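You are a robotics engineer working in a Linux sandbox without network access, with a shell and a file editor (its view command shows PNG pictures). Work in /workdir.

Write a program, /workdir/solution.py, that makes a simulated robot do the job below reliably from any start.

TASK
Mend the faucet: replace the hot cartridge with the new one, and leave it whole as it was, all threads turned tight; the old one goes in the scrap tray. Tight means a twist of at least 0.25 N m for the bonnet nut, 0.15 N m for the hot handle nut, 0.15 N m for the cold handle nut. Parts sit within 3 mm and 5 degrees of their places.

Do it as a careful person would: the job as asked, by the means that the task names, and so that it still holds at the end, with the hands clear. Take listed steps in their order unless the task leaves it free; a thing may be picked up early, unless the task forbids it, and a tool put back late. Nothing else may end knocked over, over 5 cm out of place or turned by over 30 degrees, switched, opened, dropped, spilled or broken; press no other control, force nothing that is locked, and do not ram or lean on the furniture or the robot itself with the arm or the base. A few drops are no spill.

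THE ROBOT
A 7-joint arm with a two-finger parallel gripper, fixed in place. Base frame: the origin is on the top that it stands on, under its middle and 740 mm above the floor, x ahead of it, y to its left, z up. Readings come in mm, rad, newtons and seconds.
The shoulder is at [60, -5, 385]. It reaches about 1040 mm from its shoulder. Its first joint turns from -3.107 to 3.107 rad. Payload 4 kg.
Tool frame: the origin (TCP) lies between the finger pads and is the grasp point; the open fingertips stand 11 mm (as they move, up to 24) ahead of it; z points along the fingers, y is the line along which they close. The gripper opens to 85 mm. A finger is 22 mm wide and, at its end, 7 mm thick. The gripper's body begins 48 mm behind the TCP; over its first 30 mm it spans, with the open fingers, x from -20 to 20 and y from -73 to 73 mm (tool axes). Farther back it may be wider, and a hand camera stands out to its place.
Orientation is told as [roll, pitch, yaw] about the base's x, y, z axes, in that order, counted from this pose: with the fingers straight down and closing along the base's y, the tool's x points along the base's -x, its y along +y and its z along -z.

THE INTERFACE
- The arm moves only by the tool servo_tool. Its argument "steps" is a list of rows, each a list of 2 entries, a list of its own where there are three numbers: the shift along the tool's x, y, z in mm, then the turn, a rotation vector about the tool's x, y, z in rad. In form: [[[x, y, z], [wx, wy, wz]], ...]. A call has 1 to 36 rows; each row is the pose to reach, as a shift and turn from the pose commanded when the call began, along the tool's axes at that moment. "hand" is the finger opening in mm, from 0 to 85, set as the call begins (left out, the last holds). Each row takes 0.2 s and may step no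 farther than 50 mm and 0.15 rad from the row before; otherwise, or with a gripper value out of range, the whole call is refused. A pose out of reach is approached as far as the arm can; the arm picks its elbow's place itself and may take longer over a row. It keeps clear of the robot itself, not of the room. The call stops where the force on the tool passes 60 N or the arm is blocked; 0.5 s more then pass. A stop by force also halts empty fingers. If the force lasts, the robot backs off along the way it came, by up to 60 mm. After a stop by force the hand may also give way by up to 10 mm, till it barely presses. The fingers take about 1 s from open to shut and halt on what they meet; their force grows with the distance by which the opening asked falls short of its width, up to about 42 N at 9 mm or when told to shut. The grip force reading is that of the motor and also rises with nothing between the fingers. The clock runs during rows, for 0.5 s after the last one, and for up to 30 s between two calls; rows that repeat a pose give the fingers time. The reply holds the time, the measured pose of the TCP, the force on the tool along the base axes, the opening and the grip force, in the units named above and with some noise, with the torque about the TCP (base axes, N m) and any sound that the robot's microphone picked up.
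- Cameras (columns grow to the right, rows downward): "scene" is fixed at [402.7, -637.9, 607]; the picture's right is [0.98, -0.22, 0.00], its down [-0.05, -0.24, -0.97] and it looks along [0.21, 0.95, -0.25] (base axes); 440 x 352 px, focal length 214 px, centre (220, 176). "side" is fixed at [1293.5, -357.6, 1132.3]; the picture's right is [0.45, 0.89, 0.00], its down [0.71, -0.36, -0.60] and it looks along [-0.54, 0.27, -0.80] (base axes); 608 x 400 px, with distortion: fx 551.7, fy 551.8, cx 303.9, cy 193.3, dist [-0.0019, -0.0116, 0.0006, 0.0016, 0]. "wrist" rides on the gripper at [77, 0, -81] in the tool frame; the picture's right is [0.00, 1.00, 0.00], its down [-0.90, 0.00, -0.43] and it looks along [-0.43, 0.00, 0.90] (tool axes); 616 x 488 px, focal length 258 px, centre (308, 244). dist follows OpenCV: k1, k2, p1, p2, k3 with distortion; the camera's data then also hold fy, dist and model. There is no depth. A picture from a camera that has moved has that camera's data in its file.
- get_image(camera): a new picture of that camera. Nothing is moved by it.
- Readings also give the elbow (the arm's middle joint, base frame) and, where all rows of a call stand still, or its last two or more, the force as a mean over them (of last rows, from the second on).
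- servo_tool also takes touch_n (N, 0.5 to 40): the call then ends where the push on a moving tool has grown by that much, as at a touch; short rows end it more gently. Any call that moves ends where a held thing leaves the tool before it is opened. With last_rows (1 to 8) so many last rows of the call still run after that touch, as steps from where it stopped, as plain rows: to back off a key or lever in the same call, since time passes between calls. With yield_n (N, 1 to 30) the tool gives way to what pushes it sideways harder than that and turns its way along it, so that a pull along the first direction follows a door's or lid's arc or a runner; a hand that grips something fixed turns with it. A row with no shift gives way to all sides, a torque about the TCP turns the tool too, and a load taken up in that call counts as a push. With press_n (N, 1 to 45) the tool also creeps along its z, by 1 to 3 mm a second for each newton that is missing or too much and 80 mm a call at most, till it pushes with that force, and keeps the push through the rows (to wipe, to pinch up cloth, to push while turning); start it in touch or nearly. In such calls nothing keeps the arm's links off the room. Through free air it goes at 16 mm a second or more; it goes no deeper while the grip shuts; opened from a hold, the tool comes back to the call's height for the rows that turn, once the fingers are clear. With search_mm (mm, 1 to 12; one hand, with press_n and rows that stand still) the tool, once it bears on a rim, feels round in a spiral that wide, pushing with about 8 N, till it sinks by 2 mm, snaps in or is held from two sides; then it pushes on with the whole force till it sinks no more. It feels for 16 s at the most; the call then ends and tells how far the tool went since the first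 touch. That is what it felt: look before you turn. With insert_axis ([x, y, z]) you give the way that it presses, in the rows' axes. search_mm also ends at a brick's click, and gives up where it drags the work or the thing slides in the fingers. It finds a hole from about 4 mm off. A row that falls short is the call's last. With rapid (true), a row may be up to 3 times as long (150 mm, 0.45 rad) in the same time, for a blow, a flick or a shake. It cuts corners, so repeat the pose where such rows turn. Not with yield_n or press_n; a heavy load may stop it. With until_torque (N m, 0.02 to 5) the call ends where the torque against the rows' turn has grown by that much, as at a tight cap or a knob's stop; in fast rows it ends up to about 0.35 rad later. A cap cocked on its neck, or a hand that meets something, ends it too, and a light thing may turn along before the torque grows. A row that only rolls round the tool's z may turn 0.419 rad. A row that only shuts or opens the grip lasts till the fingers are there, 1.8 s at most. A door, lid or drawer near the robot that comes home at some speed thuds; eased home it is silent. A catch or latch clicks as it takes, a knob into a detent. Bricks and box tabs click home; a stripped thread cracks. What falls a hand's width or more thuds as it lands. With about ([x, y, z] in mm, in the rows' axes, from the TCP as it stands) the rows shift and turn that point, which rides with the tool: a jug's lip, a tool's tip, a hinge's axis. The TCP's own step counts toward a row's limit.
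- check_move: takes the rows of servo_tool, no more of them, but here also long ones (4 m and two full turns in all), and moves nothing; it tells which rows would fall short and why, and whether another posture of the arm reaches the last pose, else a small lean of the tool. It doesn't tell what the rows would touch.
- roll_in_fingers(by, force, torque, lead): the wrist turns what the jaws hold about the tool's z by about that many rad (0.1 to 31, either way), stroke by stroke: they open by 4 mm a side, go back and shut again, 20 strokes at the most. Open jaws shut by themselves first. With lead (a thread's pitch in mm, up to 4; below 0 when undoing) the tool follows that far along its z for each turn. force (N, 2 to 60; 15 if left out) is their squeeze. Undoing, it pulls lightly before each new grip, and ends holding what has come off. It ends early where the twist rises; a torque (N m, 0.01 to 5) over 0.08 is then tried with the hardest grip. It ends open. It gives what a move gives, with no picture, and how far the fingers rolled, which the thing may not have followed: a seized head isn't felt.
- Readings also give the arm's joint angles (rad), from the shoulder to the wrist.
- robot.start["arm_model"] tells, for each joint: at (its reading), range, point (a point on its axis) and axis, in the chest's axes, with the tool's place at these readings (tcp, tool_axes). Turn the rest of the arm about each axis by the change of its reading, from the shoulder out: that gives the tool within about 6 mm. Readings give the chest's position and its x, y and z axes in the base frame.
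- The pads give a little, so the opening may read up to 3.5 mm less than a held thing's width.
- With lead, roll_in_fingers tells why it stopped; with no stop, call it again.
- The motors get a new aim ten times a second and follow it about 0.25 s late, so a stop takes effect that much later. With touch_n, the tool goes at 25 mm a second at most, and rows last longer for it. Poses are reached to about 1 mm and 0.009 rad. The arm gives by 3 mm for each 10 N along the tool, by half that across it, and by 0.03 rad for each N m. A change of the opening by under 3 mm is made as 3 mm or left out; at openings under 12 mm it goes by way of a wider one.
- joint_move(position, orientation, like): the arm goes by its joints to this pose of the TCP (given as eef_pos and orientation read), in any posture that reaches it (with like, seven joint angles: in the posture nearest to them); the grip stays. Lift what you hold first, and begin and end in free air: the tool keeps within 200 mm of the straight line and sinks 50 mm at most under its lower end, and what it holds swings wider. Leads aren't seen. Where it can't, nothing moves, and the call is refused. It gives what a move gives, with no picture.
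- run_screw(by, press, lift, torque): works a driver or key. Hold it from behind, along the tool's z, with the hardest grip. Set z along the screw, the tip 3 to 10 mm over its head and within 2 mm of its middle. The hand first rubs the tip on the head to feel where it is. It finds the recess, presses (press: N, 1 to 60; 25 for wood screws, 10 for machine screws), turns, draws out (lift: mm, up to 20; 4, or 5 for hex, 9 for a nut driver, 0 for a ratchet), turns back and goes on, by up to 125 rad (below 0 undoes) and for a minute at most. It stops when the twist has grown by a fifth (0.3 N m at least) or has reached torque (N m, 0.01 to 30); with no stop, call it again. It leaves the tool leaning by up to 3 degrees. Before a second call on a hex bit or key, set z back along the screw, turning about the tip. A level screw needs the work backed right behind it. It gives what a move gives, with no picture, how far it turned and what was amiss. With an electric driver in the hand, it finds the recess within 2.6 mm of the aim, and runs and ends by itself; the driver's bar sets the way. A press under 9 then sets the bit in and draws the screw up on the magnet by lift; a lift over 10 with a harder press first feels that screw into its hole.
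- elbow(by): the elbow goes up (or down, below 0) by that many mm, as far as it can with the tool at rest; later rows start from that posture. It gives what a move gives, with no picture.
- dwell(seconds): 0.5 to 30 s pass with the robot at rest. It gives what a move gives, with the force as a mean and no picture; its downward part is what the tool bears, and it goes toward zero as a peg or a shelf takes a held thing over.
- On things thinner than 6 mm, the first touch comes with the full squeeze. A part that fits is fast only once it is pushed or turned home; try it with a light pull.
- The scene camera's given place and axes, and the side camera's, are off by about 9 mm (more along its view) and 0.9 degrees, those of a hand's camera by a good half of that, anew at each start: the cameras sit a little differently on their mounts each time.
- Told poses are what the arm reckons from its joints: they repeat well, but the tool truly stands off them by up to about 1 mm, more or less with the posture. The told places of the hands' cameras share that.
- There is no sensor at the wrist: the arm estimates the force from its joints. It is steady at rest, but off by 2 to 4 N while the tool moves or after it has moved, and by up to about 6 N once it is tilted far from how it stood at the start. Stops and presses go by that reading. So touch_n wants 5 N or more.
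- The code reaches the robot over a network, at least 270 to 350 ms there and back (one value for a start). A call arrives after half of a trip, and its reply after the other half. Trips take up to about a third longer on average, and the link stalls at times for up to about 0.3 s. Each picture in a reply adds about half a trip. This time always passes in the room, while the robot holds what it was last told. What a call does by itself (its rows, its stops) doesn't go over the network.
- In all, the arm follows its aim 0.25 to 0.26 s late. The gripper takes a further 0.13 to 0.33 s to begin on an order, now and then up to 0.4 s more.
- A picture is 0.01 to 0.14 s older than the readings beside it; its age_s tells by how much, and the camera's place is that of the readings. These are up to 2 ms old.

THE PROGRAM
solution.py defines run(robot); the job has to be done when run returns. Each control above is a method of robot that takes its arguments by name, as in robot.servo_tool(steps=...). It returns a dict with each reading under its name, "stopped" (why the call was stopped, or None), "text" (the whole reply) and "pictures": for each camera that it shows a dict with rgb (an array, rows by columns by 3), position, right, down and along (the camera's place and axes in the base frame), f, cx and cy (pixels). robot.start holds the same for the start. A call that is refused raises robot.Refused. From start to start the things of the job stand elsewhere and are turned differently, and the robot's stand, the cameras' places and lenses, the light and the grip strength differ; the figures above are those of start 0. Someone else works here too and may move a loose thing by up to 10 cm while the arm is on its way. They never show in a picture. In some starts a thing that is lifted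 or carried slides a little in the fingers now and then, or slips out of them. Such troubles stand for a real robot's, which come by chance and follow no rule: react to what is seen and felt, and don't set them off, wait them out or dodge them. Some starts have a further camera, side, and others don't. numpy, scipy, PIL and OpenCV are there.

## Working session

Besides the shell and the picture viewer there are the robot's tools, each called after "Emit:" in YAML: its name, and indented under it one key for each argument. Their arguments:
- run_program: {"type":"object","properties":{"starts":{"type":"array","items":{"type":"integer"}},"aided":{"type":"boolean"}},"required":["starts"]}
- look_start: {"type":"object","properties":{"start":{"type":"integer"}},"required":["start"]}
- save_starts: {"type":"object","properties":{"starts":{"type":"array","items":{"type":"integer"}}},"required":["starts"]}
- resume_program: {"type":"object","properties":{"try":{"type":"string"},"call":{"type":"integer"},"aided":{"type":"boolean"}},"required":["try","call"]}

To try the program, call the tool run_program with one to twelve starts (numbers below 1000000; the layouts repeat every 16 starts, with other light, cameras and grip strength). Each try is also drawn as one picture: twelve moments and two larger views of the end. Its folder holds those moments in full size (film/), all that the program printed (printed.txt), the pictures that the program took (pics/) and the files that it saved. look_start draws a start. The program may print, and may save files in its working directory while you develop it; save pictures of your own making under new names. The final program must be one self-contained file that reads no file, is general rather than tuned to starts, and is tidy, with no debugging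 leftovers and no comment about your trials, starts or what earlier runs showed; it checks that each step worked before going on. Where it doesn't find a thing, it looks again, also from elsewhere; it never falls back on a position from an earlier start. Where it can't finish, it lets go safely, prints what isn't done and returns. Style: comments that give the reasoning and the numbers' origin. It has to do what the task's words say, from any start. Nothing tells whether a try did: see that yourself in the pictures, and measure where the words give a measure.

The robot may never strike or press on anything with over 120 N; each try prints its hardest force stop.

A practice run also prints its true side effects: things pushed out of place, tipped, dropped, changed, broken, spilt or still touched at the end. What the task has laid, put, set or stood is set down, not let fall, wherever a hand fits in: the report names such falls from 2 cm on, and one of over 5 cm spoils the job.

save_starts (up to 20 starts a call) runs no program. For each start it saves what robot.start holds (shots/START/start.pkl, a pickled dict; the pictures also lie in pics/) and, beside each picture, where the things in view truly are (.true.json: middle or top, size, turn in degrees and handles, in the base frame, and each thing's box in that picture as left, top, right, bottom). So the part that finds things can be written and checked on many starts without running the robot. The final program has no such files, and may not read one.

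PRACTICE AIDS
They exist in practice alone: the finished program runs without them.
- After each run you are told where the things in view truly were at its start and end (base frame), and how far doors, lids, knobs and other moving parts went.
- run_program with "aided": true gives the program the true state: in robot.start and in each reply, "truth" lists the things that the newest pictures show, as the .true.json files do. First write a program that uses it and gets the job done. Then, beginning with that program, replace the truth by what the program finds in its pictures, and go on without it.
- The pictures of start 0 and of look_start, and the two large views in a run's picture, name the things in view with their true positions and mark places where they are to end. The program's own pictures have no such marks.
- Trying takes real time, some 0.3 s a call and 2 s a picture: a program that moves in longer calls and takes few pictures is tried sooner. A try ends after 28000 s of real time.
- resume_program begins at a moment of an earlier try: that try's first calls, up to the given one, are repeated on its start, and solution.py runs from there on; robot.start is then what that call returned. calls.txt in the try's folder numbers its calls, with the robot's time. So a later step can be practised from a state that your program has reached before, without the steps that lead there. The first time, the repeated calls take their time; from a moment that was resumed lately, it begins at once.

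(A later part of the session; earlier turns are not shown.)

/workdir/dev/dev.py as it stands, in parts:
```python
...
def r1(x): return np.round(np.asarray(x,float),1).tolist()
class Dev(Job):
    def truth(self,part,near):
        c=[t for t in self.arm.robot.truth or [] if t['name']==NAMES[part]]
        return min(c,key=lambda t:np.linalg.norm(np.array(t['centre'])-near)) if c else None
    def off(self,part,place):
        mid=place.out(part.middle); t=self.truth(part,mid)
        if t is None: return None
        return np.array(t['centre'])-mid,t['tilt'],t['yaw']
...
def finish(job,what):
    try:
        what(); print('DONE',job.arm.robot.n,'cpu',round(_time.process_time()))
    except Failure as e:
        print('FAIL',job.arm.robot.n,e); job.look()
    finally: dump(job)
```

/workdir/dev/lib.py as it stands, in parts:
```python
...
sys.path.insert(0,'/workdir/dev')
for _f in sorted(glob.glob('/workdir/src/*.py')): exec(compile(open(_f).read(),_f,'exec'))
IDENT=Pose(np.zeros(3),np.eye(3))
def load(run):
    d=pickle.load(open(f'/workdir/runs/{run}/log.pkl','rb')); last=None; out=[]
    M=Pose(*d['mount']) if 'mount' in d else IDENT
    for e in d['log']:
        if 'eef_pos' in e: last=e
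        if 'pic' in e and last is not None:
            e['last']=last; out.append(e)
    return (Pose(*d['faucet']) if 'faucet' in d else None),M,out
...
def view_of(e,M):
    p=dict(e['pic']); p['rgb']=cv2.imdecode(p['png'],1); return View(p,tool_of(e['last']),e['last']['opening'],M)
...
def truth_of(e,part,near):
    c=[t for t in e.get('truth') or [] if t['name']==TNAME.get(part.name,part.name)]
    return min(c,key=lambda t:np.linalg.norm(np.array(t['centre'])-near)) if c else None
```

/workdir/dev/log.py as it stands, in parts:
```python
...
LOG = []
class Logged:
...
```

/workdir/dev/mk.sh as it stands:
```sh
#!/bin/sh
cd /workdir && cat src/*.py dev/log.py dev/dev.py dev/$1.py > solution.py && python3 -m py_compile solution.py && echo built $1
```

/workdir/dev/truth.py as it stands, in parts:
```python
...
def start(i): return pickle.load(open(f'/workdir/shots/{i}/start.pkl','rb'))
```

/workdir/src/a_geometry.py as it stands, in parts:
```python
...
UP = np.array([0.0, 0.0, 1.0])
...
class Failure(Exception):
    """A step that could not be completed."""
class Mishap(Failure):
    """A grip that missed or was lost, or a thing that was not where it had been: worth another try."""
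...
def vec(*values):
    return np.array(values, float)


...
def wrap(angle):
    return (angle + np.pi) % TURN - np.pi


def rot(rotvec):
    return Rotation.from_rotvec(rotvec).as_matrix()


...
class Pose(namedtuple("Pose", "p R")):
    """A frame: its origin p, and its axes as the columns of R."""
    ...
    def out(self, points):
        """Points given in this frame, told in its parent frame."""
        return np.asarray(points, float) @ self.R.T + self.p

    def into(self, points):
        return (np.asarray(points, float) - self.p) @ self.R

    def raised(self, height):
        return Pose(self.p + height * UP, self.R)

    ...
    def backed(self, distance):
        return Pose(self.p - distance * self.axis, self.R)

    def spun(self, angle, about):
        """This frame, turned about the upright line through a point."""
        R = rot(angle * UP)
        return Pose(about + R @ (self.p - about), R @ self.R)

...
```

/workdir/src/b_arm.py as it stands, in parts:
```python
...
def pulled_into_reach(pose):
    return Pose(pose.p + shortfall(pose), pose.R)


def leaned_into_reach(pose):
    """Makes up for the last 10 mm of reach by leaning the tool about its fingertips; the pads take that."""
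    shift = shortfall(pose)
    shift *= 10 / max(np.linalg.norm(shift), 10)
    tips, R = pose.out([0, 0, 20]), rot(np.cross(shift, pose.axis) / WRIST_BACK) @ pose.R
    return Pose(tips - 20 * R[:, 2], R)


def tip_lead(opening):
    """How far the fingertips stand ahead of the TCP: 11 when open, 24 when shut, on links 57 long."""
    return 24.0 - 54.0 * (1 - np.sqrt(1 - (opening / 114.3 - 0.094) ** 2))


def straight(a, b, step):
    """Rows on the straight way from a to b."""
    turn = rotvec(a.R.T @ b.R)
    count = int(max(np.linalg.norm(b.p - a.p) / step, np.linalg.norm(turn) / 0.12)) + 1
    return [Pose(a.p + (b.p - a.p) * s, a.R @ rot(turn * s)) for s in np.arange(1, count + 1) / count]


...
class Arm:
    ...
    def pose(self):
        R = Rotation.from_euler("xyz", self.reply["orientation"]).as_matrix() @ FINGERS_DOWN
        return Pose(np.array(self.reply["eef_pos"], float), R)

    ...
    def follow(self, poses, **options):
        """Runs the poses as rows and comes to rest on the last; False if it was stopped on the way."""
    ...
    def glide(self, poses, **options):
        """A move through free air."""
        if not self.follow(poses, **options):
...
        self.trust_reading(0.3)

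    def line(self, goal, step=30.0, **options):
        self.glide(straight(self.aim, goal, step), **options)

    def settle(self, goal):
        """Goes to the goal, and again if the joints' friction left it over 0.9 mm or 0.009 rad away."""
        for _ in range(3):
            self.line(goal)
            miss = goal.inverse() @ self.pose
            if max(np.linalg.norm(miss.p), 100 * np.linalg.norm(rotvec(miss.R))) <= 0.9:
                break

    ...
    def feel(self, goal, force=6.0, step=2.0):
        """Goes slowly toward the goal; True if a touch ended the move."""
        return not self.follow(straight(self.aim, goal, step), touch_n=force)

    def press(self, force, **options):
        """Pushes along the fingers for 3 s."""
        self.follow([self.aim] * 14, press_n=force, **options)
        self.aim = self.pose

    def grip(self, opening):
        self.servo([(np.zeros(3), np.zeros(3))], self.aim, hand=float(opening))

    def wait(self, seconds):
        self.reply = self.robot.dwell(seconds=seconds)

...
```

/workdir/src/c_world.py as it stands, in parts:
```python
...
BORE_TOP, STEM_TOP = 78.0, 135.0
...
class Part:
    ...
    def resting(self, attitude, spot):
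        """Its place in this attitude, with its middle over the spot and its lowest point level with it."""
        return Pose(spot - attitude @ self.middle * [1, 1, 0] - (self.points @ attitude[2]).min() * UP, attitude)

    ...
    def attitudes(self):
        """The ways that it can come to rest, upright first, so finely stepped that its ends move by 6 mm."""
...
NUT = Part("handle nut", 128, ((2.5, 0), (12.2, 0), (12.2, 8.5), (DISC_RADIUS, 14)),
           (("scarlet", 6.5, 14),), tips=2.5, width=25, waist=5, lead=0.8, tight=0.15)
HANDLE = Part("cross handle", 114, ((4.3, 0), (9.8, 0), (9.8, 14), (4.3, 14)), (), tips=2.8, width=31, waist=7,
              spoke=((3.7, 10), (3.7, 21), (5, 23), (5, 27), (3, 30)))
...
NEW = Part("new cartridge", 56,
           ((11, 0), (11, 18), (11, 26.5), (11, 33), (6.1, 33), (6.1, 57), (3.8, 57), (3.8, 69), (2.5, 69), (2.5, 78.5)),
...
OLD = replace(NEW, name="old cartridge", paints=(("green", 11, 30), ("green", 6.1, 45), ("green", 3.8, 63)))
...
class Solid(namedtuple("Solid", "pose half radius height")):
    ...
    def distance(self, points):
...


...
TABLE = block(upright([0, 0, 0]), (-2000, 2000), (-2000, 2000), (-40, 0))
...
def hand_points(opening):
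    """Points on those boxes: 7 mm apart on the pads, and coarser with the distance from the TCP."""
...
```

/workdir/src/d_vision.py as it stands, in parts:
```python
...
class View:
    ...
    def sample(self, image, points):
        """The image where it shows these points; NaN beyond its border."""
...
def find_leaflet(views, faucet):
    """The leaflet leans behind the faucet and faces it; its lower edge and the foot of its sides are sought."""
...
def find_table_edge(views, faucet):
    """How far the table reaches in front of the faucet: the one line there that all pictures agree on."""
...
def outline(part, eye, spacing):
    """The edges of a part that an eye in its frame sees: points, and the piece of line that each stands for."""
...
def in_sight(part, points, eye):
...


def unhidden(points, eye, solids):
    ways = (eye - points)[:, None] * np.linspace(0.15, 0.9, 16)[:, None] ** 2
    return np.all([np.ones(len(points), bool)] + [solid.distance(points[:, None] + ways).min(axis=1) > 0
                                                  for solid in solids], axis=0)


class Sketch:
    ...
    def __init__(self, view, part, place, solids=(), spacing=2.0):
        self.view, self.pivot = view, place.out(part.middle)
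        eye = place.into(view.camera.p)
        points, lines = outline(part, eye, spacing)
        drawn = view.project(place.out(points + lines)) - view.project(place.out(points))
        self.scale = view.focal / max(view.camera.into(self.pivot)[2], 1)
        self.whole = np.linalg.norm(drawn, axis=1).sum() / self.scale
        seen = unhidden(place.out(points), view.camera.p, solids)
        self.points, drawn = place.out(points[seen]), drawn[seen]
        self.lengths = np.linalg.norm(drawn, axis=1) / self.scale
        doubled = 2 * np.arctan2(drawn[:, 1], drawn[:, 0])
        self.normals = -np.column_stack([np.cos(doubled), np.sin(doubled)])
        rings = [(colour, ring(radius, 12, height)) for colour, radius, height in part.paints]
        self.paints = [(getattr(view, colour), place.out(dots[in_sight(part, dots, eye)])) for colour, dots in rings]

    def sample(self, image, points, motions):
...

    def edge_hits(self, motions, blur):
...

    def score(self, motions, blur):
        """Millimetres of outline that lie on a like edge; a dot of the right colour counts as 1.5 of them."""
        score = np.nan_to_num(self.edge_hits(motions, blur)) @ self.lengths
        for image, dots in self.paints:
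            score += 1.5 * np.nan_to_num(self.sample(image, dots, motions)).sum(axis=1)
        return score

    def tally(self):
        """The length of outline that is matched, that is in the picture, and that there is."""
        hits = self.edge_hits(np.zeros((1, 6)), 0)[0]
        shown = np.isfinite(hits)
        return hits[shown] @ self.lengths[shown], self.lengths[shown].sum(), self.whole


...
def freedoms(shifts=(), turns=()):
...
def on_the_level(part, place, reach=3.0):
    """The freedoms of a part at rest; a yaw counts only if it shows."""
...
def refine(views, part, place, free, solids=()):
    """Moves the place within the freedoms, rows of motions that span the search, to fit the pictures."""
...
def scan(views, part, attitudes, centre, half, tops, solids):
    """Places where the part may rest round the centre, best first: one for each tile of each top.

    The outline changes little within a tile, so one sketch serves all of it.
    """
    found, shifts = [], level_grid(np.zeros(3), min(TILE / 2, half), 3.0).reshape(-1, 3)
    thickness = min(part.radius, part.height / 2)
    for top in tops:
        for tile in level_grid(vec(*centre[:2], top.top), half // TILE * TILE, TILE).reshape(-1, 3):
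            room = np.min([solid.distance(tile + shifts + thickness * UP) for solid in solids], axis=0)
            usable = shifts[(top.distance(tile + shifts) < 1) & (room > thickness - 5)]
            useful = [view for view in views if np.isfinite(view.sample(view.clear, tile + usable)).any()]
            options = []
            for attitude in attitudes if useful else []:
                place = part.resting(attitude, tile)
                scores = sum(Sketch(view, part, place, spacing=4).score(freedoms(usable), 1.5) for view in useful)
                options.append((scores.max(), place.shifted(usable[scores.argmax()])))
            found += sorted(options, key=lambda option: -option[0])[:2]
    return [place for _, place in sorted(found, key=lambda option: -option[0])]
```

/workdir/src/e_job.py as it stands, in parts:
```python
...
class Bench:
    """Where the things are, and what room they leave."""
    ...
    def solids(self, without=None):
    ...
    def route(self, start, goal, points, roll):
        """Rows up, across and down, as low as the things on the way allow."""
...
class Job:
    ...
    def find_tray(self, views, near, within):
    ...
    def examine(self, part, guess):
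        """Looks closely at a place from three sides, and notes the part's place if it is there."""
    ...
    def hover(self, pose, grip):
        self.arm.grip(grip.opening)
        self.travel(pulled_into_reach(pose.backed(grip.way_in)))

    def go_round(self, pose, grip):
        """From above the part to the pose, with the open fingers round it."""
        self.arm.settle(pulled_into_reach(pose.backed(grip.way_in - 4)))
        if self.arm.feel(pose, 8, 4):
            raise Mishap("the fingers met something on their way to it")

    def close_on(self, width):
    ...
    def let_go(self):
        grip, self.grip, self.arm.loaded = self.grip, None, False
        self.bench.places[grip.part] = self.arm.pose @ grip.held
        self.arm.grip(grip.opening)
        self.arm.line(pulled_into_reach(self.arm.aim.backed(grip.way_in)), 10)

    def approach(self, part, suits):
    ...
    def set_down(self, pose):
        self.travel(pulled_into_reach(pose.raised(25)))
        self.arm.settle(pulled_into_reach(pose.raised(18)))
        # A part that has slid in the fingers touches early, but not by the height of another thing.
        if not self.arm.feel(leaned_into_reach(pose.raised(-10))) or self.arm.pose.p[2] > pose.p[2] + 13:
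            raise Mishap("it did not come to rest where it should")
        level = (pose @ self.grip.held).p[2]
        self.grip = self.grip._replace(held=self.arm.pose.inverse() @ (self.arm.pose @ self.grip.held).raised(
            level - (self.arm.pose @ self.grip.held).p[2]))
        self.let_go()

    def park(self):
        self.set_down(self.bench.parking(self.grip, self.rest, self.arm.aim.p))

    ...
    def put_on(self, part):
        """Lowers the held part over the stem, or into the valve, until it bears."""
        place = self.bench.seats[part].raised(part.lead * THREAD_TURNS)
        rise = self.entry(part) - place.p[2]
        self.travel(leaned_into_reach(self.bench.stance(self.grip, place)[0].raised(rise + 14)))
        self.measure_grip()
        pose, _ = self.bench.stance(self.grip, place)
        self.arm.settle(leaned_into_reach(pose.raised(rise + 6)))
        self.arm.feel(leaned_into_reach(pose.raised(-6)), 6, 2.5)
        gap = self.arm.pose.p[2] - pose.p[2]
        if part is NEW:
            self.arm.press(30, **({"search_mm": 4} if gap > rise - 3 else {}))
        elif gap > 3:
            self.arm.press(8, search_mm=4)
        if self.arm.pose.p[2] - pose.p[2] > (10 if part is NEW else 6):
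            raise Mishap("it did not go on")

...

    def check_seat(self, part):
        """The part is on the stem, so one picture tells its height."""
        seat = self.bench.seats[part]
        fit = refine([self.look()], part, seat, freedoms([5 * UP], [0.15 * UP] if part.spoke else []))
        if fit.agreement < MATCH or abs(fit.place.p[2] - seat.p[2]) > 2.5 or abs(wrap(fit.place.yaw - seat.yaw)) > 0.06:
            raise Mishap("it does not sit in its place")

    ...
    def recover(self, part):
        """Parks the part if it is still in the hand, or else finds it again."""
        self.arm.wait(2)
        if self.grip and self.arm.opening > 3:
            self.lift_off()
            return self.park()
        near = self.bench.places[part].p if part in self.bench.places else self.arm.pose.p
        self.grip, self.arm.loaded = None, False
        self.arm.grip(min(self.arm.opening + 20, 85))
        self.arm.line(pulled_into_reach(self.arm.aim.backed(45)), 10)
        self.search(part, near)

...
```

```bash
cd /workdir && cat > dev/sub.py <<'E'
def sub(path, old, new, count=1):
    path='/workdir/src/'+{'a':'a_geometry','b':'b_arm','c':'c_world','d':'d_vision','e':'e_job'}[path]+'.py' if len(path)==1 else path
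    s=open(path).read()
    assert old in s, (path, old[:70])
    open(path,'w').write(s.replace(old,new,count))
def between(path, first, last, new):
    path='/workdir/src/'+{'a':'a_geometry','b':'b_arm','c':'c_world','d':'d_vision','e':'e_job'}[path]+'.py' if len(path)==1 else path
    s=open(path).read(); a=s.index(first); b=s.index(last,a) if last else len(s)
    open(path,'w').write(s[:a]+new+s[b:])
E
python3 - <<'E'
exec(open('/workdir/dev/sub.py').read())
between('b','    def press(self','    def grip(self','''    def press(self, force, **options):
        """Pushes along the fingers for 3 s and eases off. The arm gives, so its aim lies 0.35 mm deeper a newton."""
        self.follow([self.aim] * 14, press_n=force, **options)
        reached = self.aim = self.pose
        if not self.reply["stopped"]:
            self.aim = reached.backed(-0.35 * max(self.reply["contact_force"][2], 0))
            self.follow(straight(self.aim, reached, 5))
        return reached

''')
sub('e','''        self.arm.grip(grip.opening)
        self.arm.line(pulled_into_reach(self.arm.aim.backed(grip.way_in)), 10)
''','''        self.arm.grip(grip.opening)
        self.back_off(grip.way_in)

    def back_off(self, distance):
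        goal = pulled_into_reach(self.arm.aim.backed(distance))
        self.arm.line(goal, 10)
        if np.linalg.norm(self.arm.pose.p - goal.p) > 2:
            self.arm.settle(goal)
''')
sub('e','''        self.arm.line(pulled_into_reach(self.arm.aim.backed(grip.way_in)), 10)
        if stood''','''        self.back_off(grip.way_in)
        if stood''')
sub('e','''        self.arm.line(pulled_into_reach(self.arm.aim.backed(45)), 10)
''','''        self.back_off(45)
''')
between('e','        self.arm.feel(leaned_into_reach(pose.raised(-6)), 6, 2.5)','    def check_seat','''        # The cartridge bears on its seals 15 mm before it is home.
        early = 18 if part is NEW else 2
        for _ in range(4):
            self.arm.feel(leaned_into_reach(pose.raised(-6)), 6, 2.5)
            if self.arm.pose.p[2] < pose.p[2] + early:
                return
            # The fits are under 1 mm, so it may have caught on an edge: feel round for the hole, then centre again.
            reached = self.arm.press(8, search_mm=3)
            self.arm.follow([leaned_into_reach(pose.raised(reached.p[2] - pose.p[2] + 1.5))])
        if self.arm.pose.p[2] > pose.p[2] + early + 4:
            raise Mishap("it did not go on")

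    def press_home(self):
        """Pushes on the stem with the shut fingers; their height then tells whether the cartridge is home."""
        self.arm.grip(0)
        self.arm.feel(leaned_into_reach(self.arm.aim.backed(-35)))
        top = self.arm.press(40).out([0, 0, tip_lead(0)])[2]
        self.back_off(20)
        if abs(top - STEM_TOP) > 2.5:
            raise Mishap(f"its stem ends {top - STEM_TOP:.1f} mm from where it should")

''')
sub('e','''        else:
            self.let_go()
            self.bench.places[part] = self.bench.seats[part]
''','''        else:
            if part is NEW:
                self.arm.press(25)
            self.let_go()
            self.bench.places[part] = self.bench.seats[part]
''')
between('d','    def score(self, motions, blur):','    def tally','''    def score(self, motions, blur):
        """Evidence for the part, in mm of matched outline.

        What is in the picture but does not match counts against it. A dot of colour weighs as much as 2 mm.
        """
        score = np.nan_to_num(self.edge_hits(motions, blur) - 0.15 / (1 + blur)) @ self.lengths
        for image, dots in self.paints:
            score += 2 * np.nan_to_num(self.sample(image, dots, motions) - 0.35).sum(axis=1)
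        return score

''')
sub('d','''        self.paints = [(getattr(view, colour), place.out(dots[in_sight(part, dots, eye)])) for colour, dots in rings]
''','''        rings = [(colour, place.out(dots[in_sight(part, dots, eye)])) for colour, dots in rings]
        self.paints = [(getattr(view, colour), dots[unhidden(dots, view.camera.p, solids)]) for colour, dots in rings]
''')
sub('d','''    ways = (eye - points)[:, None] * np.linspace(0.15, 0.9, 16)[:, None] ** 2
    return np.all([np.ones(len(points), bool)] + [solid.distance(points[:, None] + ways).min(axis=1) > 0
                                                  for solid in solids], axis=0)
''','''    seen = np.ones(len(points), bool)
    for solid in solids:
        way = points[:, None] + (eye - points)[:, None] * np.linspace(0.15, 0.9, 16)[:, None] ** 2
        seen &= solid.distance(way).min(axis=1) > 0
    return seen
''')
sub('c','''           (("scarlet", 11, 22), ("brass", 6.1, 41), ("brass", 6.1, 50), ("brass", 3.8, 63)), tips=38, width=12.8, waist=22)''',
'''           (("white", 11, 12), ("scarlet", 11, 21), ("scarlet", 11, 23.5), ("white", 8.6, 33), ("brass", 6.1, 41),
            ("brass", 6.1, 50), ("brass", 3.8, 63)), tips=38, width=12.8, waist=22)''')
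E
cat > dev/t6.py <<'E'
class Dropper(Dev):
    """drops parts on purpose to exercise the recovery"""
    def __init__(self,robot):
        super().__init__(robot)
        self.rng=np.random.default_rng(int(abs(robot.start['eef_pos'][0])*10)+SEED); self.dropped=set()
    def travel(self,goal):
        if self.grip and self.grip.part not in self.dropped and self.grip.part.name in DROP and np.linalg.norm((goal.p-self.arm.aim.p)[:2])>40:
            part=self.grip.part; self.dropped.add(part)
            points=np.vstack([hand_points(round(self.arm.opening)),self.grip.body])
            rows=self.bench.route(self.arm.aim,goal,points,self.arm.roll)
            far=[i for i,r in enumerate(rows) if self.bench.faucet.into(r.p)[1]>-70 and np.linalg.norm((r.p-self.bench.faucet.p)[:2])>40 and r.p[2]>90] or [len(rows)//2]
            k=int(self.rng.choice(far)); self.arm.glide(rows[:k+1])
            self.arm.line(pulled_into_reach(Pose(self.arm.aim.p+15*UP,self.arm.aim.R@rot([0,self.rng.uniform(*LEAN),0]))))
            print(' ',self.arm.robot.n,'DROP',part.name,r1(self.bench.faucet.into(self.arm.aim.p)))
            self.arm.loaded=False; self.arm.grip(self.arm.opening+15); self.arm.grip(0); self.arm.loaded=True
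            raise Mishap('test drop')
        super().travel(goal)
    def search(self,part,near):
        self.tries=0; self.lost=part
        try: super().search(part,near)
        except StopIteration:
            t=self.truth(part,near)
            if t is None or t['centre'][2]<-10: raise Failure(f'gone {t}')
            print('  SEARCH FAILED',part.name,t['centre'],t['tilt'],'from',r1(near)); self.tries=-10
            if not self.examine(part,part.resting(part.attitudes[0],vec(*t['centre'][:2],t['foot_top_z'][0]))): raise Failure('examine at truth failed')
        self.tries=-99
    tries=-99
    def look_round(self,point,distance):
        if distance>200:
            self.tries+=1
            if self.tries>1: raise StopIteration
        views=super().look_round(point,distance)
        LOG[-1]['round']=(getattr(self,'lost',NEW).name,point,distance)
        return views
    def park(self):
        p=self.grip.part; t0=(self.arm.aim@self.grip.held).tilt
        if t0>0.2: print(' ',self.arm.robot.n,'park',p.name,'tilt',round(np.degrees(t0)),'->',round(np.degrees(Pose(0,self.rest).tilt)))
        super().park()
SEED=0; DROP=('handle nut','trim bell','bonnet nut','new cartridge','old cartridge','cross handle'); LEAN=(0,0.7)
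def run(robot):
    job=Dropper(Logged(robot)); finish(job,job.mend)
E
dev/mk.sh t6; cat > /tmp/v.py <<'E'
exec(open('/workdir/dev/lib.py').read())
import time
for run in ['020_start5','020_start3','017_start0','018_start1','018_start9','018_start2','018_start10','018_start11','018_start4']:
    F,M,E=load(run)
    views=[view_of(e,M) for e in E if 'measure_faucet' in e['stack']]
    b=Bench(F); t0=time.time()
    b.leaflet,s1=find_leaflet(views[:3],F); b.tray,s2=find_tray(views[:3],F.out([150,50,0]),450); b.table_edge=find_table_edge(views[:3],F); t1=time.time()
    g=scan(views[:3],NEW,NEW.attitudes[:1],F.out([150,0,0]),450,[TABLE],b.solids()); t2=time.time()
    t=[truth_of(e,NEW,F.p) for e in E[:12]]; t=[x for x in t if x][0]
    d=[np.linalg.norm(p.p[:2]-t['centre'][:2]) for p in g]
    fits=[refine(views[:3],NEW,p,on_the_level(NEW,p),b.solids()) for p in g[:5]]
    gs=[b.seats[HANDLE].spun(yaw,F.p) for yaw in np.arange(-0.6,0.7,0.4)]
    hf=max([refine(views[4:],HANDLE,x,freedoms([UP],[0.2*UP]),NUT.solids(b.seats[NUT])) for x in gs],key=lambda f:f.score)
    print(run,'t',round(t2-t1,1),'rank',np.argmin(d),round(min(d),1),[(round(f.score),float(round(f.agreement,2))) for f in fits],'handle',np.degrees(wrap(hf.place.yaw-F.yaw)).round(1),hf.place.p[2].round(1),round(hf.agreement,2))
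E
python3 /tmp/v.py
```

```text
built t6
020_start5 t 4.0 rank 0 3.2 [(78, 0.4), (0, 0.0), (-3, 0.16), (13, 0.37), (-64, 0.13)] handle 1.1 114.1 0.44
020_start3 t 4.2 rank 0 1.9 [(112, 0.33), (27, 0.42), (28, 0.48), (-38, 0.12), (-38, 0.17)] handle 0.0 113.6 0.43
017_start0 t 4.3 rank 0 0.9 [(200, 0.45), (23, 0.49), (27, 0.53), (-35, 0.14), (-3, 0.22)] handle -0.2 113.8 0.43
018_start1 t 4.2 rank 0 2.1 [(113, 0.36), (9, 0.24), (42, 0.45), (0, 0.0), (35, 0.47)] handle 0.9 113.9 0.42
018_start9 t 3.7 rank 2 2.2 [(0, 0.0), (0, 0.0), (94, 0.26), (0, 0.0), (0, 0.0)] handle 1.4 113.9 0.39
018_start2 t 4.1 rank 0 2.6 [(89, 0.3), (0, 0.0), (0, 0.0), (0, 0.0), (19, 0.37)] handle -0.2 113.5 0.43
018_start10 t 4.0 rank 0 1.2 [(98, 0.31), (11, 0.26), (18, 0.39), (8, 0.26), (10, 0.47)] handle 0.4 113.9 0.43
018_start11 t 4.1 rank 0 1.4 [(168, 0.36), (0, 0.0), (0, 0.0), (0, 0.0), (0, 0.0)] handle 0.9 114.1 0.42
018_start4 t 4.2 rank 0 3.7 [(234, 0.39), (41, 0.38), (234, 0.39), (0, 0.0), (6, 0.17)] handle -0.5 113.6 0.43
```

```bash
cd /workdir && python3 - <<'E'
exec(open('/workdir/dev/sub.py').read())
sub('d','''            useful = [view for view in views if np.isfinite(view.sample(view.clear, tile + usable)).any()]
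''','''            probes = tile + usable[::9] + thickness * UP
            useful = [view for view in views if (np.isfinite(view.sample(view.clear, probes))
                                                 & unhidden(probes, view.camera.p, solids)).any()]
''')
E
dev/mk.sh t6
```

```text
built t6
```

Emit:
run_program:
  starts: [0,6,7]
  aided: true

```text
start 0: the program ran to its end; ended at 927 s after 325 calls; force stops 0; side effects: faucet hot cartridge is still touched; faucet hot cartridge was dropped, not set down; faucet hot bonnet was dropped, not set down; faucet hot handle was dropped, not set down; faucet worn cartridge was dropped, not set down; picture: runs/021_start0/film.png
truly, at the start (base frame, mm): new cartridge middle [747.0, 84.0, 40.0], turned 94.0 degrees; trim bell middle [449.0, 40.0, 83.0], turned 0.0 degrees; cross handle middle [449.0, 40.0, 121.0], turned 0.0 degrees; trim bell middle [651.0, 40.0, 83.0], turned 0.0 degrees; cross handle middle [651.0, 40.0, 121.0], turned 0.0 degrees; hot handle nut middle [449.0, 40.0, 135.0], turned 0.0 degrees; cold handle nut middle [651.0, 40.0, 135.0], turned 0.0 degrees; scrap tray inside top [894.0, 72.0, 4.0], turned 15.0 degrees
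truly, at the end (base frame, mm): 
  30 examine new cartridge off [-0.1, 0.4, 0.8] tilt 0 vs 0 agree 0.55 score 361
  68 DROP handle nut [5.8, 41.3, 181.6]
handle nut: test drop
  85 examine handle nut off [-1.3, -1.5, 6.0] tilt 90 vs 180 agree 0.35 score 52
  93 DROP cross handle [-25.0, 85.3, 172.5]
cross handle: test drop
  110 examine cross handle [465.3, 74.6, 7.0] tilt 0 agree 0.33 score 15
  118 DROP trim bell [-34.0, 118.4, 117.2]
trim bell: test drop
  135 examine trim bell [500.5, 213.5, 34.0] tilt 20 agree 0.20 score 71
  171 DROP bonnet nut [-34.9, 107.3, 178.8]
bonnet nut: test drop
  188 examine bonnet nut [455.0, 252.0, 14.5] tilt 180 agree 0.64 score 479
  197 DROP old cartridge [191.1, 16.2, 251.7]
old cartridge: test drop
  214 examine old cartridge off [-0.5, 1.1, 3.0] tilt 86 vs 90 agree 0.38 score 220
  218 track old cartridge off [-0.8, 0.5, 3.0] tilt 86 vs 90 agree 0.39 shown 1.00
  244 DROP new cartridge [209.9, 30.3, 260.4]
new cartridge: test drop
  261 examine new cartridge off [-0.1, -1.2, -0.0] tilt 90 vs 90 agree 0.42 score 358
  270 park new cartridge tilt 90 -> 90
  276 left new cartridge off [-2.6, -5.8, 6.0] tilt 81 vs 90 
  279 track new cartridge off [3.4, 4.8, 6.0] tilt 81 vs 90 agree 0.35 shown 1.00
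  282 track new cartridge off [5.2, 3.1, 6.0] tilt 81 vs 90 agree 0.39 shown 1.00
  285 track new cartridge off [4.2, 3.8, 6.0] tilt 81 vs 90 agree 0.37 shown 1.00
  290 park new cartridge tilt 90 -> 0
new cartridge: it did not come to rest where it should
new cartridge: it did not come to rest where it should
new cartridge: it did not come to rest where it should
new cartridge: it did not come to rest where it should
new cartridge: it did not come to rest where it should
new cartridge: it did not come to rest where it should
new cartridge: it did not come to rest where it should
FAIL 324 the new cartridge could not be handled in eight attempts

start 6: the program ran to its end; ended at 729 s after 258 calls; force stops 0; side effects: faucet hot bonnet is still touched; picture: runs/021_start6/film.png
truly, at the start (base frame, mm): new cartridge middle [507.0, 126.0, 40.0], turned 33.0 degrees; trim bell middle [349.0, 40.0, 83.0], turned 0.0 degrees; cross handle middle [349.0, 40.0, 121.0], turned 0.0 degrees; trim bell middle [551.0, 40.0, 83.0], turned 0.0 degrees; cross handle middle [551.0, 40.0, 121.0], turned 0.0 degrees; hot handle nut middle [349.0, 40.0, 135.0], turned 0.0 degrees; cold handle nut middle [551.0, 40.0, 135.0], turned 0.0 degrees; scrap tray inside top [713.0, 147.0, 4.0], turned 179.0 degrees
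truly, at the end (base frame, mm): 
  30 examine new cartridge off [0.4, 0.0, 0.8] tilt 0 vs 0 agree 0.59 score 409
  65 DROP handle nut [8.1, 83.7, 172.9]
handle nut: test drop
  82 examine handle nut off [-0.0, -0.1, 0.0] tilt 0 vs 0 agree 0.54 score 245
  90 DROP cross handle [-23.4, 85.3, 173.2]
cross handle: test drop
  107 examine cross handle [318.1, 123.0, 7.0] tilt 0 agree 0.56 score 332
  115 DROP trim bell [39.2, 69.5, 204.8]
trim bell: test drop
  132 examine trim bell [352.7, 39.9, 82.5] tilt 0 agree 0.27 score 146
trim bell: the fingers closed to 39 mm, not to 48
  152 examine trim bell [352.9, 40.2, 82.5] tilt 0 agree 0.27 score 142
trim bell: the fingers closed to 39 mm, not to 48
  172 examine trim bell [352.9, 41.0, 82.5] tilt 0 agree 0.27 score 148
trim bell: the fingers closed to 39 mm, not to 48
  192 examine trim bell [352.7, 40.3, 82.5] tilt 0 agree 0.27 score 144
trim bell: the fingers closed to 39 mm, not to 48
  212 examine trim bell [352.6, 40.2, 82.5] tilt 0 agree 0.27 score 149
trim bell: the fingers closed to 39 mm, not to 48
  232 examine trim bell [352.1, 39.5, 82.5] tilt 0 agree 0.28 score 152
trim bell: the fingers closed to 39 mm, not to 48
  252 examine trim bell [353.0, 40.7, 82.5] tilt 0 agree 0.27 score 151
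trim bell: the fingers closed to 39 mm, not to 48
FAIL 257 the trim bell could not be handled in eight attempts

start 7: the program ran to its end; ended at 741 s after 280 calls; force stops 0; side effects: faucet hot bonnet is still touched; picture: runs/021_start7/film.png
truly, at the start (base frame, mm): new cartridge middle [675.0, -123.0, 40.0], turned -88.0 degrees; trim bell middle [349.0, -110.0, 83.0], turned 0.0 degrees; cross handle middle [349.0, -110.0, 121.0], turned 0.0 degrees; trim bell middle [551.0, -110.0, 83.0], turned 0.0 degrees; cross handle middle [551.0, -110.0, 121.0], turned 0.0 degrees; hot handle nut middle [349.0, -110.0, 135.0], turned 0.0 degrees; cold handle nut middle [551.0, -110.0, 135.0], turned 0.0 degrees; scrap tray inside top [716.0, 9.0, 4.0], turned 31.0 degrees; leaflet middle [360.0, 119.0, 133.0], turned 14.0 degrees
truly, at the end (base frame, mm): new cartridge middle [675.0, -123.0, 40.0], turned -88.0 degrees; trim bell middle [639.0, 89.0, 28.0], turned -43.0 degrees; cross handle middle [569.0, -5.0, 7.0], turned 156.0 degrees; trim bell middle [551.0, -110.0, 83.0], turned 0.0 degrees; cross handle middle [551.0, -110.0, 121.0], turned 0.0 degrees; bonnet nut middle [349.0, -110.0, 78.0], turned 0.0 degrees; hot handle nut middle [251.0, -189.0, 7.0], turned -34.0 degrees; cold handle nut middle [551.0, -110.0, 135.0], turned 0.0 degrees; hot cartridge middle [349.0, -110.0, 95.0], turned 0.0 degrees; scrap tray inside top [717.0, 8.0, 4.0], turned 31.0 degrees; leaflet middle [360.0, 120.0, 133.0], turned 14.0 degrees; scrap tray middle [717.0, 8.0, 14.0], turned 31.0 degrees
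  30 examine new cartridge off [-0.0, 0.0, 0.8] tilt 0 vs 0 agree 0.48 score 299
  68 DROP handle nut [-35.8, -37.0, 181.3]
handle nut: test drop
  85 examine handle nut off [0.2, 1.1, -1.0] tilt 0 vs 0 agree 0.49 score 152
  88 track handle nut off [8.4, 9.3, -1.0] tilt 0 vs 0 agree 0.00 shown 0.00
  107 DROP cross handle [201.4, 103.1, 226.0]
cross handle: test drop
  124 examine cross handle off [0.2, -0.4, 0.0] tilt 0 vs 0 agree 0.50 score 297
  132 DROP trim bell [88.3, 73.4, 189.2]
trim bell: test drop
  149 examine trim bell off [200.7, 0.1, 0.5] tilt 0 vs 0 agree 0.28 score 163
trim bell: the fingers closed to 39 mm, not to 48
  169 examine trim bell off [202.2, -0.2, 5.8] tilt 0 vs 5 agree 0.27 score 153
  172 track trim bell off [200.2, 2.4, 5.8] tilt 0 vs 5 agree 0.32 shown 0.83
trim bell: the fingers closed to 39 mm, not to 48
  190 examine trim bell off [201.0, -0.1, 0.5] tilt 0 vs 0 agree 0.28 score 165
trim bell: the fingers closed to 39 mm, not to 48
  210 examine trim bell off [202.6, -0.4, 7.3] tilt 0 vs 6 agree 0.28 score 164
  213 track trim bell off [201.2, 2.2, 7.3] tilt 0 vs 6 agree 0.33 shown 0.79
trim bell: the fingers closed to 39 mm, not to 48
  231 examine trim bell off [198.7, 1.5, 0.5] tilt 0 vs 0 agree 0.28 score 162
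trim bell: the fingers closed to 39 mm, not to 48
  252 examine trim bell off [202.5, -0.3, 6.6] tilt 0 vs 6 agree 0.28 score 157
  255 track trim bell off [200.9, 3.0, 6.6] tilt 0 vs 6 agree 0.32 shown 0.80
trim bell: the fingers closed to 39 mm, not to 48
  273 examine trim bell off [202.8, -0.5, 7.2] tilt 0 vs 6 agree 0.28 score 154
  276 track trim bell off [200.4, 1.1, 7.2] tilt 0 vs 6 agree 0.29 shown 0.81
trim bell: the fingers closed to 39 mm, not to 48
FAIL 279 the trim bell could not be handled in eight attempts
```

```bash
cd /workdir; ls; ls dev src; wc -l src/*.py dev/*.py; cat src/a_geometry.py src/b_arm.py
```

```text
__pycache__
dev
pics
runs
shots
solution.py
src
start0
dev:
base.py
dev.py
geo.py
lib.py
log.py
mk.sh
mont.py
sheet.py
sub.py
t1.py
t2.py
t3.py
t4.py
t5.py
t6.py
tail.py
truth.py

src:
a_geometry.py
b_arm.py
c_world.py
d_vision.py
e_job.py
  111 src/a_geometry.py
  209 src/b_arm.py
  233 src/c_world.py
  377 src/d_vision.py
  615 src/e_job.py
   63 dev/base.py
   58 dev/dev.py
    9 dev/geo.py
   36 dev/lib.py
   28 dev/log.py
   15 dev/mont.py
   11 dev/sheet.py
    9 dev/sub.py
   25 dev/t1.py
   10 dev/t2.py
   34 dev/t3.py
    8 dev/t4.py
    2 dev/t5.py
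   41 dev/t6.py
   11 dev/tail.py
    8 dev/truth.py
 1913 total
"""Replaces the hot cartridge of a two-handle faucet.

The hot side comes apart from the top (handle nut, cross handle, trim bell, bonnet nut), the parts wait
on the table, the old cartridge goes into the scrap tray, and the stack is rebuilt round the new one.
Everything is found with the wrist camera, whose mount is calibrated on the faucet itself.
Lengths are in mm, angles in rad, forces in N, all in the base frame unless a name says otherwise.
"""
from collections import namedtuple
from dataclasses import dataclass, replace
from functools import cached_property, lru_cache
from itertools import product

import cv2
import numpy as np
from scipy import ndimage, optimize
from scipy.spatial.transform import Rotation

UP = np.array([0.0, 0.0, 1.0])
TURN = 2 * np.pi


class Failure(Exception):
    """A step that could not be completed."""


class Mishap(Failure):
    """A grip that missed or was lost, or a thing that was not where it had been: worth another try."""


# ---------------------------------------------------------------------------------------- geometry

def vec(*values):
    return np.array(values, float)


def unit(v):
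    return v / np.linalg.norm(v, axis=-1, keepdims=True)


def wrap(angle):
    return (angle + np.pi) % TURN - np.pi


def rot(rotvec):
    return Rotation.from_rotvec(rotvec).as_matrix()


def rotvec(R):
    return Rotation.from_matrix(R).as_rotvec()


def swing(a, b):
    """Rotation vector of the shortest turn from direction a to direction b."""
    axis = np.cross(a, b)
    sine = np.linalg.norm(axis)
    if sine < 1e-9:
        return np.zeros(3) if a @ b > 0 else np.pi * unit(np.cross(a, [0.6, 0.8, 0.1]))
    return axis / sine * np.arctan2(sine, a @ b)


class Pose(namedtuple("Pose", "p R")):
    """A frame: its origin p, and its axes as the columns of R."""

    def __matmul__(self, other):
        return Pose(self.p + self.R @ other.p, self.R @ other.R)

    def inverse(self):
        return Pose(-self.R.T @ self.p, self.R.T)

    def out(self, points):
        """Points given in this frame, told in its parent frame."""
        return np.asarray(points, float) @ self.R.T + self.p

    def into(self, points):
        return (np.asarray(points, float) - self.p) @ self.R

    def raised(self, height):
        return Pose(self.p + height * UP, self.R)

    def shifted(self, shift):
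        return Pose(self.p + shift, self.R)

    def backed(self, distance):
        return Pose(self.p - distance * self.axis, self.R)

    def spun(self, angle, about):
        """This frame, turned about the upright line through a point."""
        R = rot(angle * UP)
        return Pose(about + R @ (self.p - about), R @ self.R)

    @property
    def axis(self):
        return self.R[:, 2]

    @property
    def tilt(self):
        return np.arccos(np.clip(self.R[2, 2], -1, 1))

    @property
    def yaw(self):
        return np.arctan2(self.R[1, 0], self.R[0, 0])


def upright(p, yaw=0.0):
    return Pose(np.array(p, float), rot(yaw * UP))


def ring(radius, count, height=0.0):
    angles = np.arange(count) * TURN / count
    return np.column_stack([radius * np.cos(angles), radius * np.sin(angles), np.full(count, height)])

# --------------------------------------------------------------------------------------------- arm

FINGERS_DOWN = np.diag([-1.0, 1.0, -1.0])
# From arm_model: the shoulder, the wrist centre's distance behind the TCP, and how near and far the
# elbow's range lets that centre be (243 and 735), less a margin.
SHOULDER = vec(60, 0, 385)
WRIST_BACK = 309.5
CAMERA = vec(77, 0, -81)
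REACH = (246.0, 720.0)
# The elbow with the upper arm upright, and the forearm's length. A wrist nearer to that point would lean the
# upper arm backward, toward the post and the shelves behind the robot.
UPPER_ARM, FOREARM = 420.0, 314.0
ELBOW_UP = SHOULDER + UPPER_ARM * UP
# The last joint ends at 3.05; well before that the arm helps it by swinging its elbow far out.
ROLL_LIMIT = 2.5


def tool_axes(yaw, pitch=0.0):
    """Fingers down, then leaned about their closing line: a positive pitch raises the camera."""
    return rot(yaw * UP) @ FINGERS_DOWN @ rot([0, pitch, 0])


def wrist_of(pose):
    return pose.p - WRIST_BACK * pose.axis


def bearing(point):
    return np.arctan2(point[1] - SHOULDER[1], point[0] - SHOULDER[0])


def lean_and_roll(pose):
    """The tool's lean from straight down, and the last joint's angle with the elbow straight up."""
    lean = swing(-UP, pose.axis)
    level = rot(-lean) @ pose.R @ FINGERS_DOWN
    return lean, wrap(np.arctan2(level[1, 0], level[0, 0]) - bearing(wrist_of(pose)) + np.pi)


def shortfall(pose):
    """The shift that brings the wrist to where the arm can have it."""
    wrist = wrist_of(pose)
    outward = unit((wrist - SHOULDER) * [1, 1, 0])
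    nearest = np.sqrt(max(FOREARM ** 2 - (wrist - ELBOW_UP)[2] ** 2, 0))
    offset = wrist - SHOULDER + outward * max(nearest - (wrist - SHOULDER) @ outward, 0)
    return SHOULDER + unit(offset) * np.clip(np.linalg.norm(offset), *REACH) - wrist


def wrist_bend(pose):
    """The angle between the forearm and the tool, with the elbow straight up."""
    offset = wrist_of(pose) - SHOULDER
    distance = np.linalg.norm(offset)
    dip = np.arccos(np.clip((distance ** 2 + FOREARM ** 2 - UPPER_ARM ** 2) / (2 * distance * FOREARM), -1, 1))
    return np.arccos(np.clip(pose.axis @ rot(dip * unit(np.cross(UP, offset))) @ unit(offset), -1, 1))


def in_reach(pose):
    """The wrist bends by 2.04 at most. A lean turns the fifth joint, which uses up roll of the seventh."""
    lean, roll = lean_and_roll(pose)
    return (np.linalg.norm(shortfall(pose)) < 1 and wrist_bend(pose) < 1.9
            and abs(roll) <= ROLL_LIMIT - max(np.linalg.norm(lean) - 0.15, 0))


def pulled_into_reach(pose):
    return Pose(pose.p + shortfall(pose), pose.R)


def leaned_into_reach(pose):
    """Makes up for the last 10 mm of reach by leaning the tool about its fingertips; the pads take that."""
    shift = shortfall(pose)
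    shift *= 10 / max(np.linalg.norm(shift), 10)
    tips, R = pose.out([0, 0, 20]), rot(np.cross(shift, pose.axis) / WRIST_BACK) @ pose.R
    return Pose(tips - 20 * R[:, 2], R)


def tip_lead(opening):
    """How far the fingertips stand ahead of the TCP: 11 when open, 24 when shut, on links 57 long."""
    return 24.0 - 54.0 * (1 - np.sqrt(1 - (opening / 114.3 - 0.094) ** 2))


def straight(a, b, step):
    """Rows on the straight way from a to b."""
    turn = rotvec(a.R.T @ b.R)
    count = int(max(np.linalg.norm(b.p - a.p) / step, np.linalg.norm(turn) / 0.12)) + 1
    return [Pose(a.p + (b.p - a.p) * s, a.R @ rot(turn * s)) for s in np.arange(1, count + 1) / count]


def sweep(a, b, step, roll_a=None):
    """Rows from a to b that swing the wrist round the shoulder and keep the last joint in its range."""
    def coordinates(pose):
        lean, roll = lean_and_roll(pose)
        wrist = wrist_of(pose)
        return np.r_[np.hypot(*(wrist - SHOULDER)[:2]), bearing(wrist), pose.p[2], roll, lean]

    def pose_at(c):
        R = rot(c[4:]) @ tool_axes(c[3] + c[1] - np.pi)
        p = SHOULDER + c[0] * vec(np.cos(c[1]), np.sin(c[1]), 0) + WRIST_BACK * R[:, 2]
        return pulled_into_reach(Pose(vec(p[0], p[1], c[2]), R))

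    start, end = coordinates(a), coordinates(b)
    if roll_a is not None:
        start[3] = roll_a
    change = end - start
    angle = abs(change[3] + change[1]) + np.linalg.norm(change[4:])
    count = int(max(1.2 * np.linalg.norm(b.p - a.p) / step, angle / 0.12)) + 1
    return [pose_at(start + change * k / count) for k in range(1, count)] + [b]


class Arm:
    """Absolute moves on top of servo_tool, whose rows count from the pose last commanded."""

    def __init__(self, robot):
        self.robot = robot
        self.reply = robot.start
        self.aim = self.pose
        self.loaded = False

    @property
    def pose(self):
        R = Rotation.from_euler("xyz", self.reply["orientation"]).as_matrix() @ FINGERS_DOWN
        return Pose(np.array(self.reply["eef_pos"], float), R)

    @property
    def roll(self):
        joint = self.reply["joint angles"][6]
        return joint + wrap(lean_and_roll(self.aim)[1] - joint)

    @property
    def opening(self):
        return self.reply["opening"]

    def servo(self, rows, end, **options):
        """One call that ends on the pose end; True if it got there."""
        self.reply = self.robot.servo_tool(steps=[[list(map(float, v)) for v in row] for row in rows], **options)
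        done = not self.reply["stopped"] and "out of reach" not in self.reply["text"]
        self.aim = end if done else self.pose
        if self.loaded and (self.opening < 3 or "left the tool" in self.reply["text"]):
            raise Mishap("it slipped out of the fingers")
        return done

    def follow(self, poses, **options):
        """Runs the poses as rows and comes to rest on the last; False if it was stopped on the way."""
        poses = list(poses)
        while poses:
            # 22 rows of 0.12 rad keep each row's rotation vector under half a turn.
            batch, poses = poses[:22], poses[22:]
            steps = [self.aim.inverse() @ pose for pose in batch]
            rows = [(step.p, rotvec(step.R)) for step in steps]
            if not self.servo(rows + rows[-1:] * (not poses), batch[-1], **options):
                return False
        return True

    def trust_reading(self, share):
        """In free air a miss is partly joint friction, partly a wrong idea of the commanded pose."""
        miss = self.aim.inverse() @ self.pose
        turn = rotvec(miss.R)
        if np.linalg.norm(miss.p) > 2.5 or np.linalg.norm(turn) > 0.025:
            share = 1.0
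        self.aim = self.aim @ Pose(miss.p * share, rot(turn * share))

    def glide(self, poses, **options):
        """A move through free air."""
        if not self.follow(poses, **options):
            raise Mishap("the arm was stopped in free air: " + (self.reply["stopped"] or "out of reach"))
        self.trust_reading(0.3)

    def line(self, goal, step=30.0, **options):
        self.glide(straight(self.aim, goal, step), **options)

    def settle(self, goal):
        """Goes to the goal, and again if the joints' friction left it over 0.9 mm or 0.009 rad away."""
        for _ in range(3):
            self.line(goal)
            miss = goal.inverse() @ self.pose
            if max(np.linalg.norm(miss.p), 100 * np.linalg.norm(rotvec(miss.R))) <= 0.9:
                break

    def stroke(self, angle, lead=0.0):
        """Rolls the tool about its z (clockwise from above), advancing by the lead for each turn."""
        count = int(abs(angle) / 0.4) + 1
        rows = [(vec(0, 0, lead * a / TURN), vec(0, 0, a)) for a in angle * np.arange(1, count + 1) / count]
        if not self.servo(rows, self.aim @ Pose(rows[-1][0], rot(rows[-1][1]))):
            raise Mishap("the wrist was stopped in a turn")

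    def twist(self, angle, torque, lead):
        """Turns a nut on by the angle at most, and opens; True if it stood the torque."""
        self.reply = self.robot.roll_in_fingers(by=angle, force=40, torque=torque, lead=lead)
        self.aim = self.pose
        return "rose to the torque" in (self.reply["stopped"] or "")

    def feel(self, goal, force=6.0, step=2.0):
        """Goes slowly toward the goal; True if a touch ended the move."""
        return not self.follow(straight(self.aim, goal, step), touch_n=force)

    def press(self, force, **options):
        """Pushes along the fingers for 3 s and eases off. The arm gives, so its aim lies 0.35 mm deeper a newton."""
        self.follow([self.aim] * 14, press_n=force, **options)
        reached = self.aim = self.pose
        if not self.reply["stopped"]:
            self.aim = reached.backed(-0.35 * max(self.reply["contact_force"][2], 0))
            self.follow(straight(self.aim, reached, 5))
        return reached

    def grip(self, opening):
        self.servo([(np.zeros(3), np.zeros(3))], self.aim, hand=float(opening))

    def wait(self, seconds):
        self.reply = self.robot.dwell(seconds=seconds)

    def picture(self):
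        return self.robot.get_image(camera="wrist")["pictures"]["wrist"]
```

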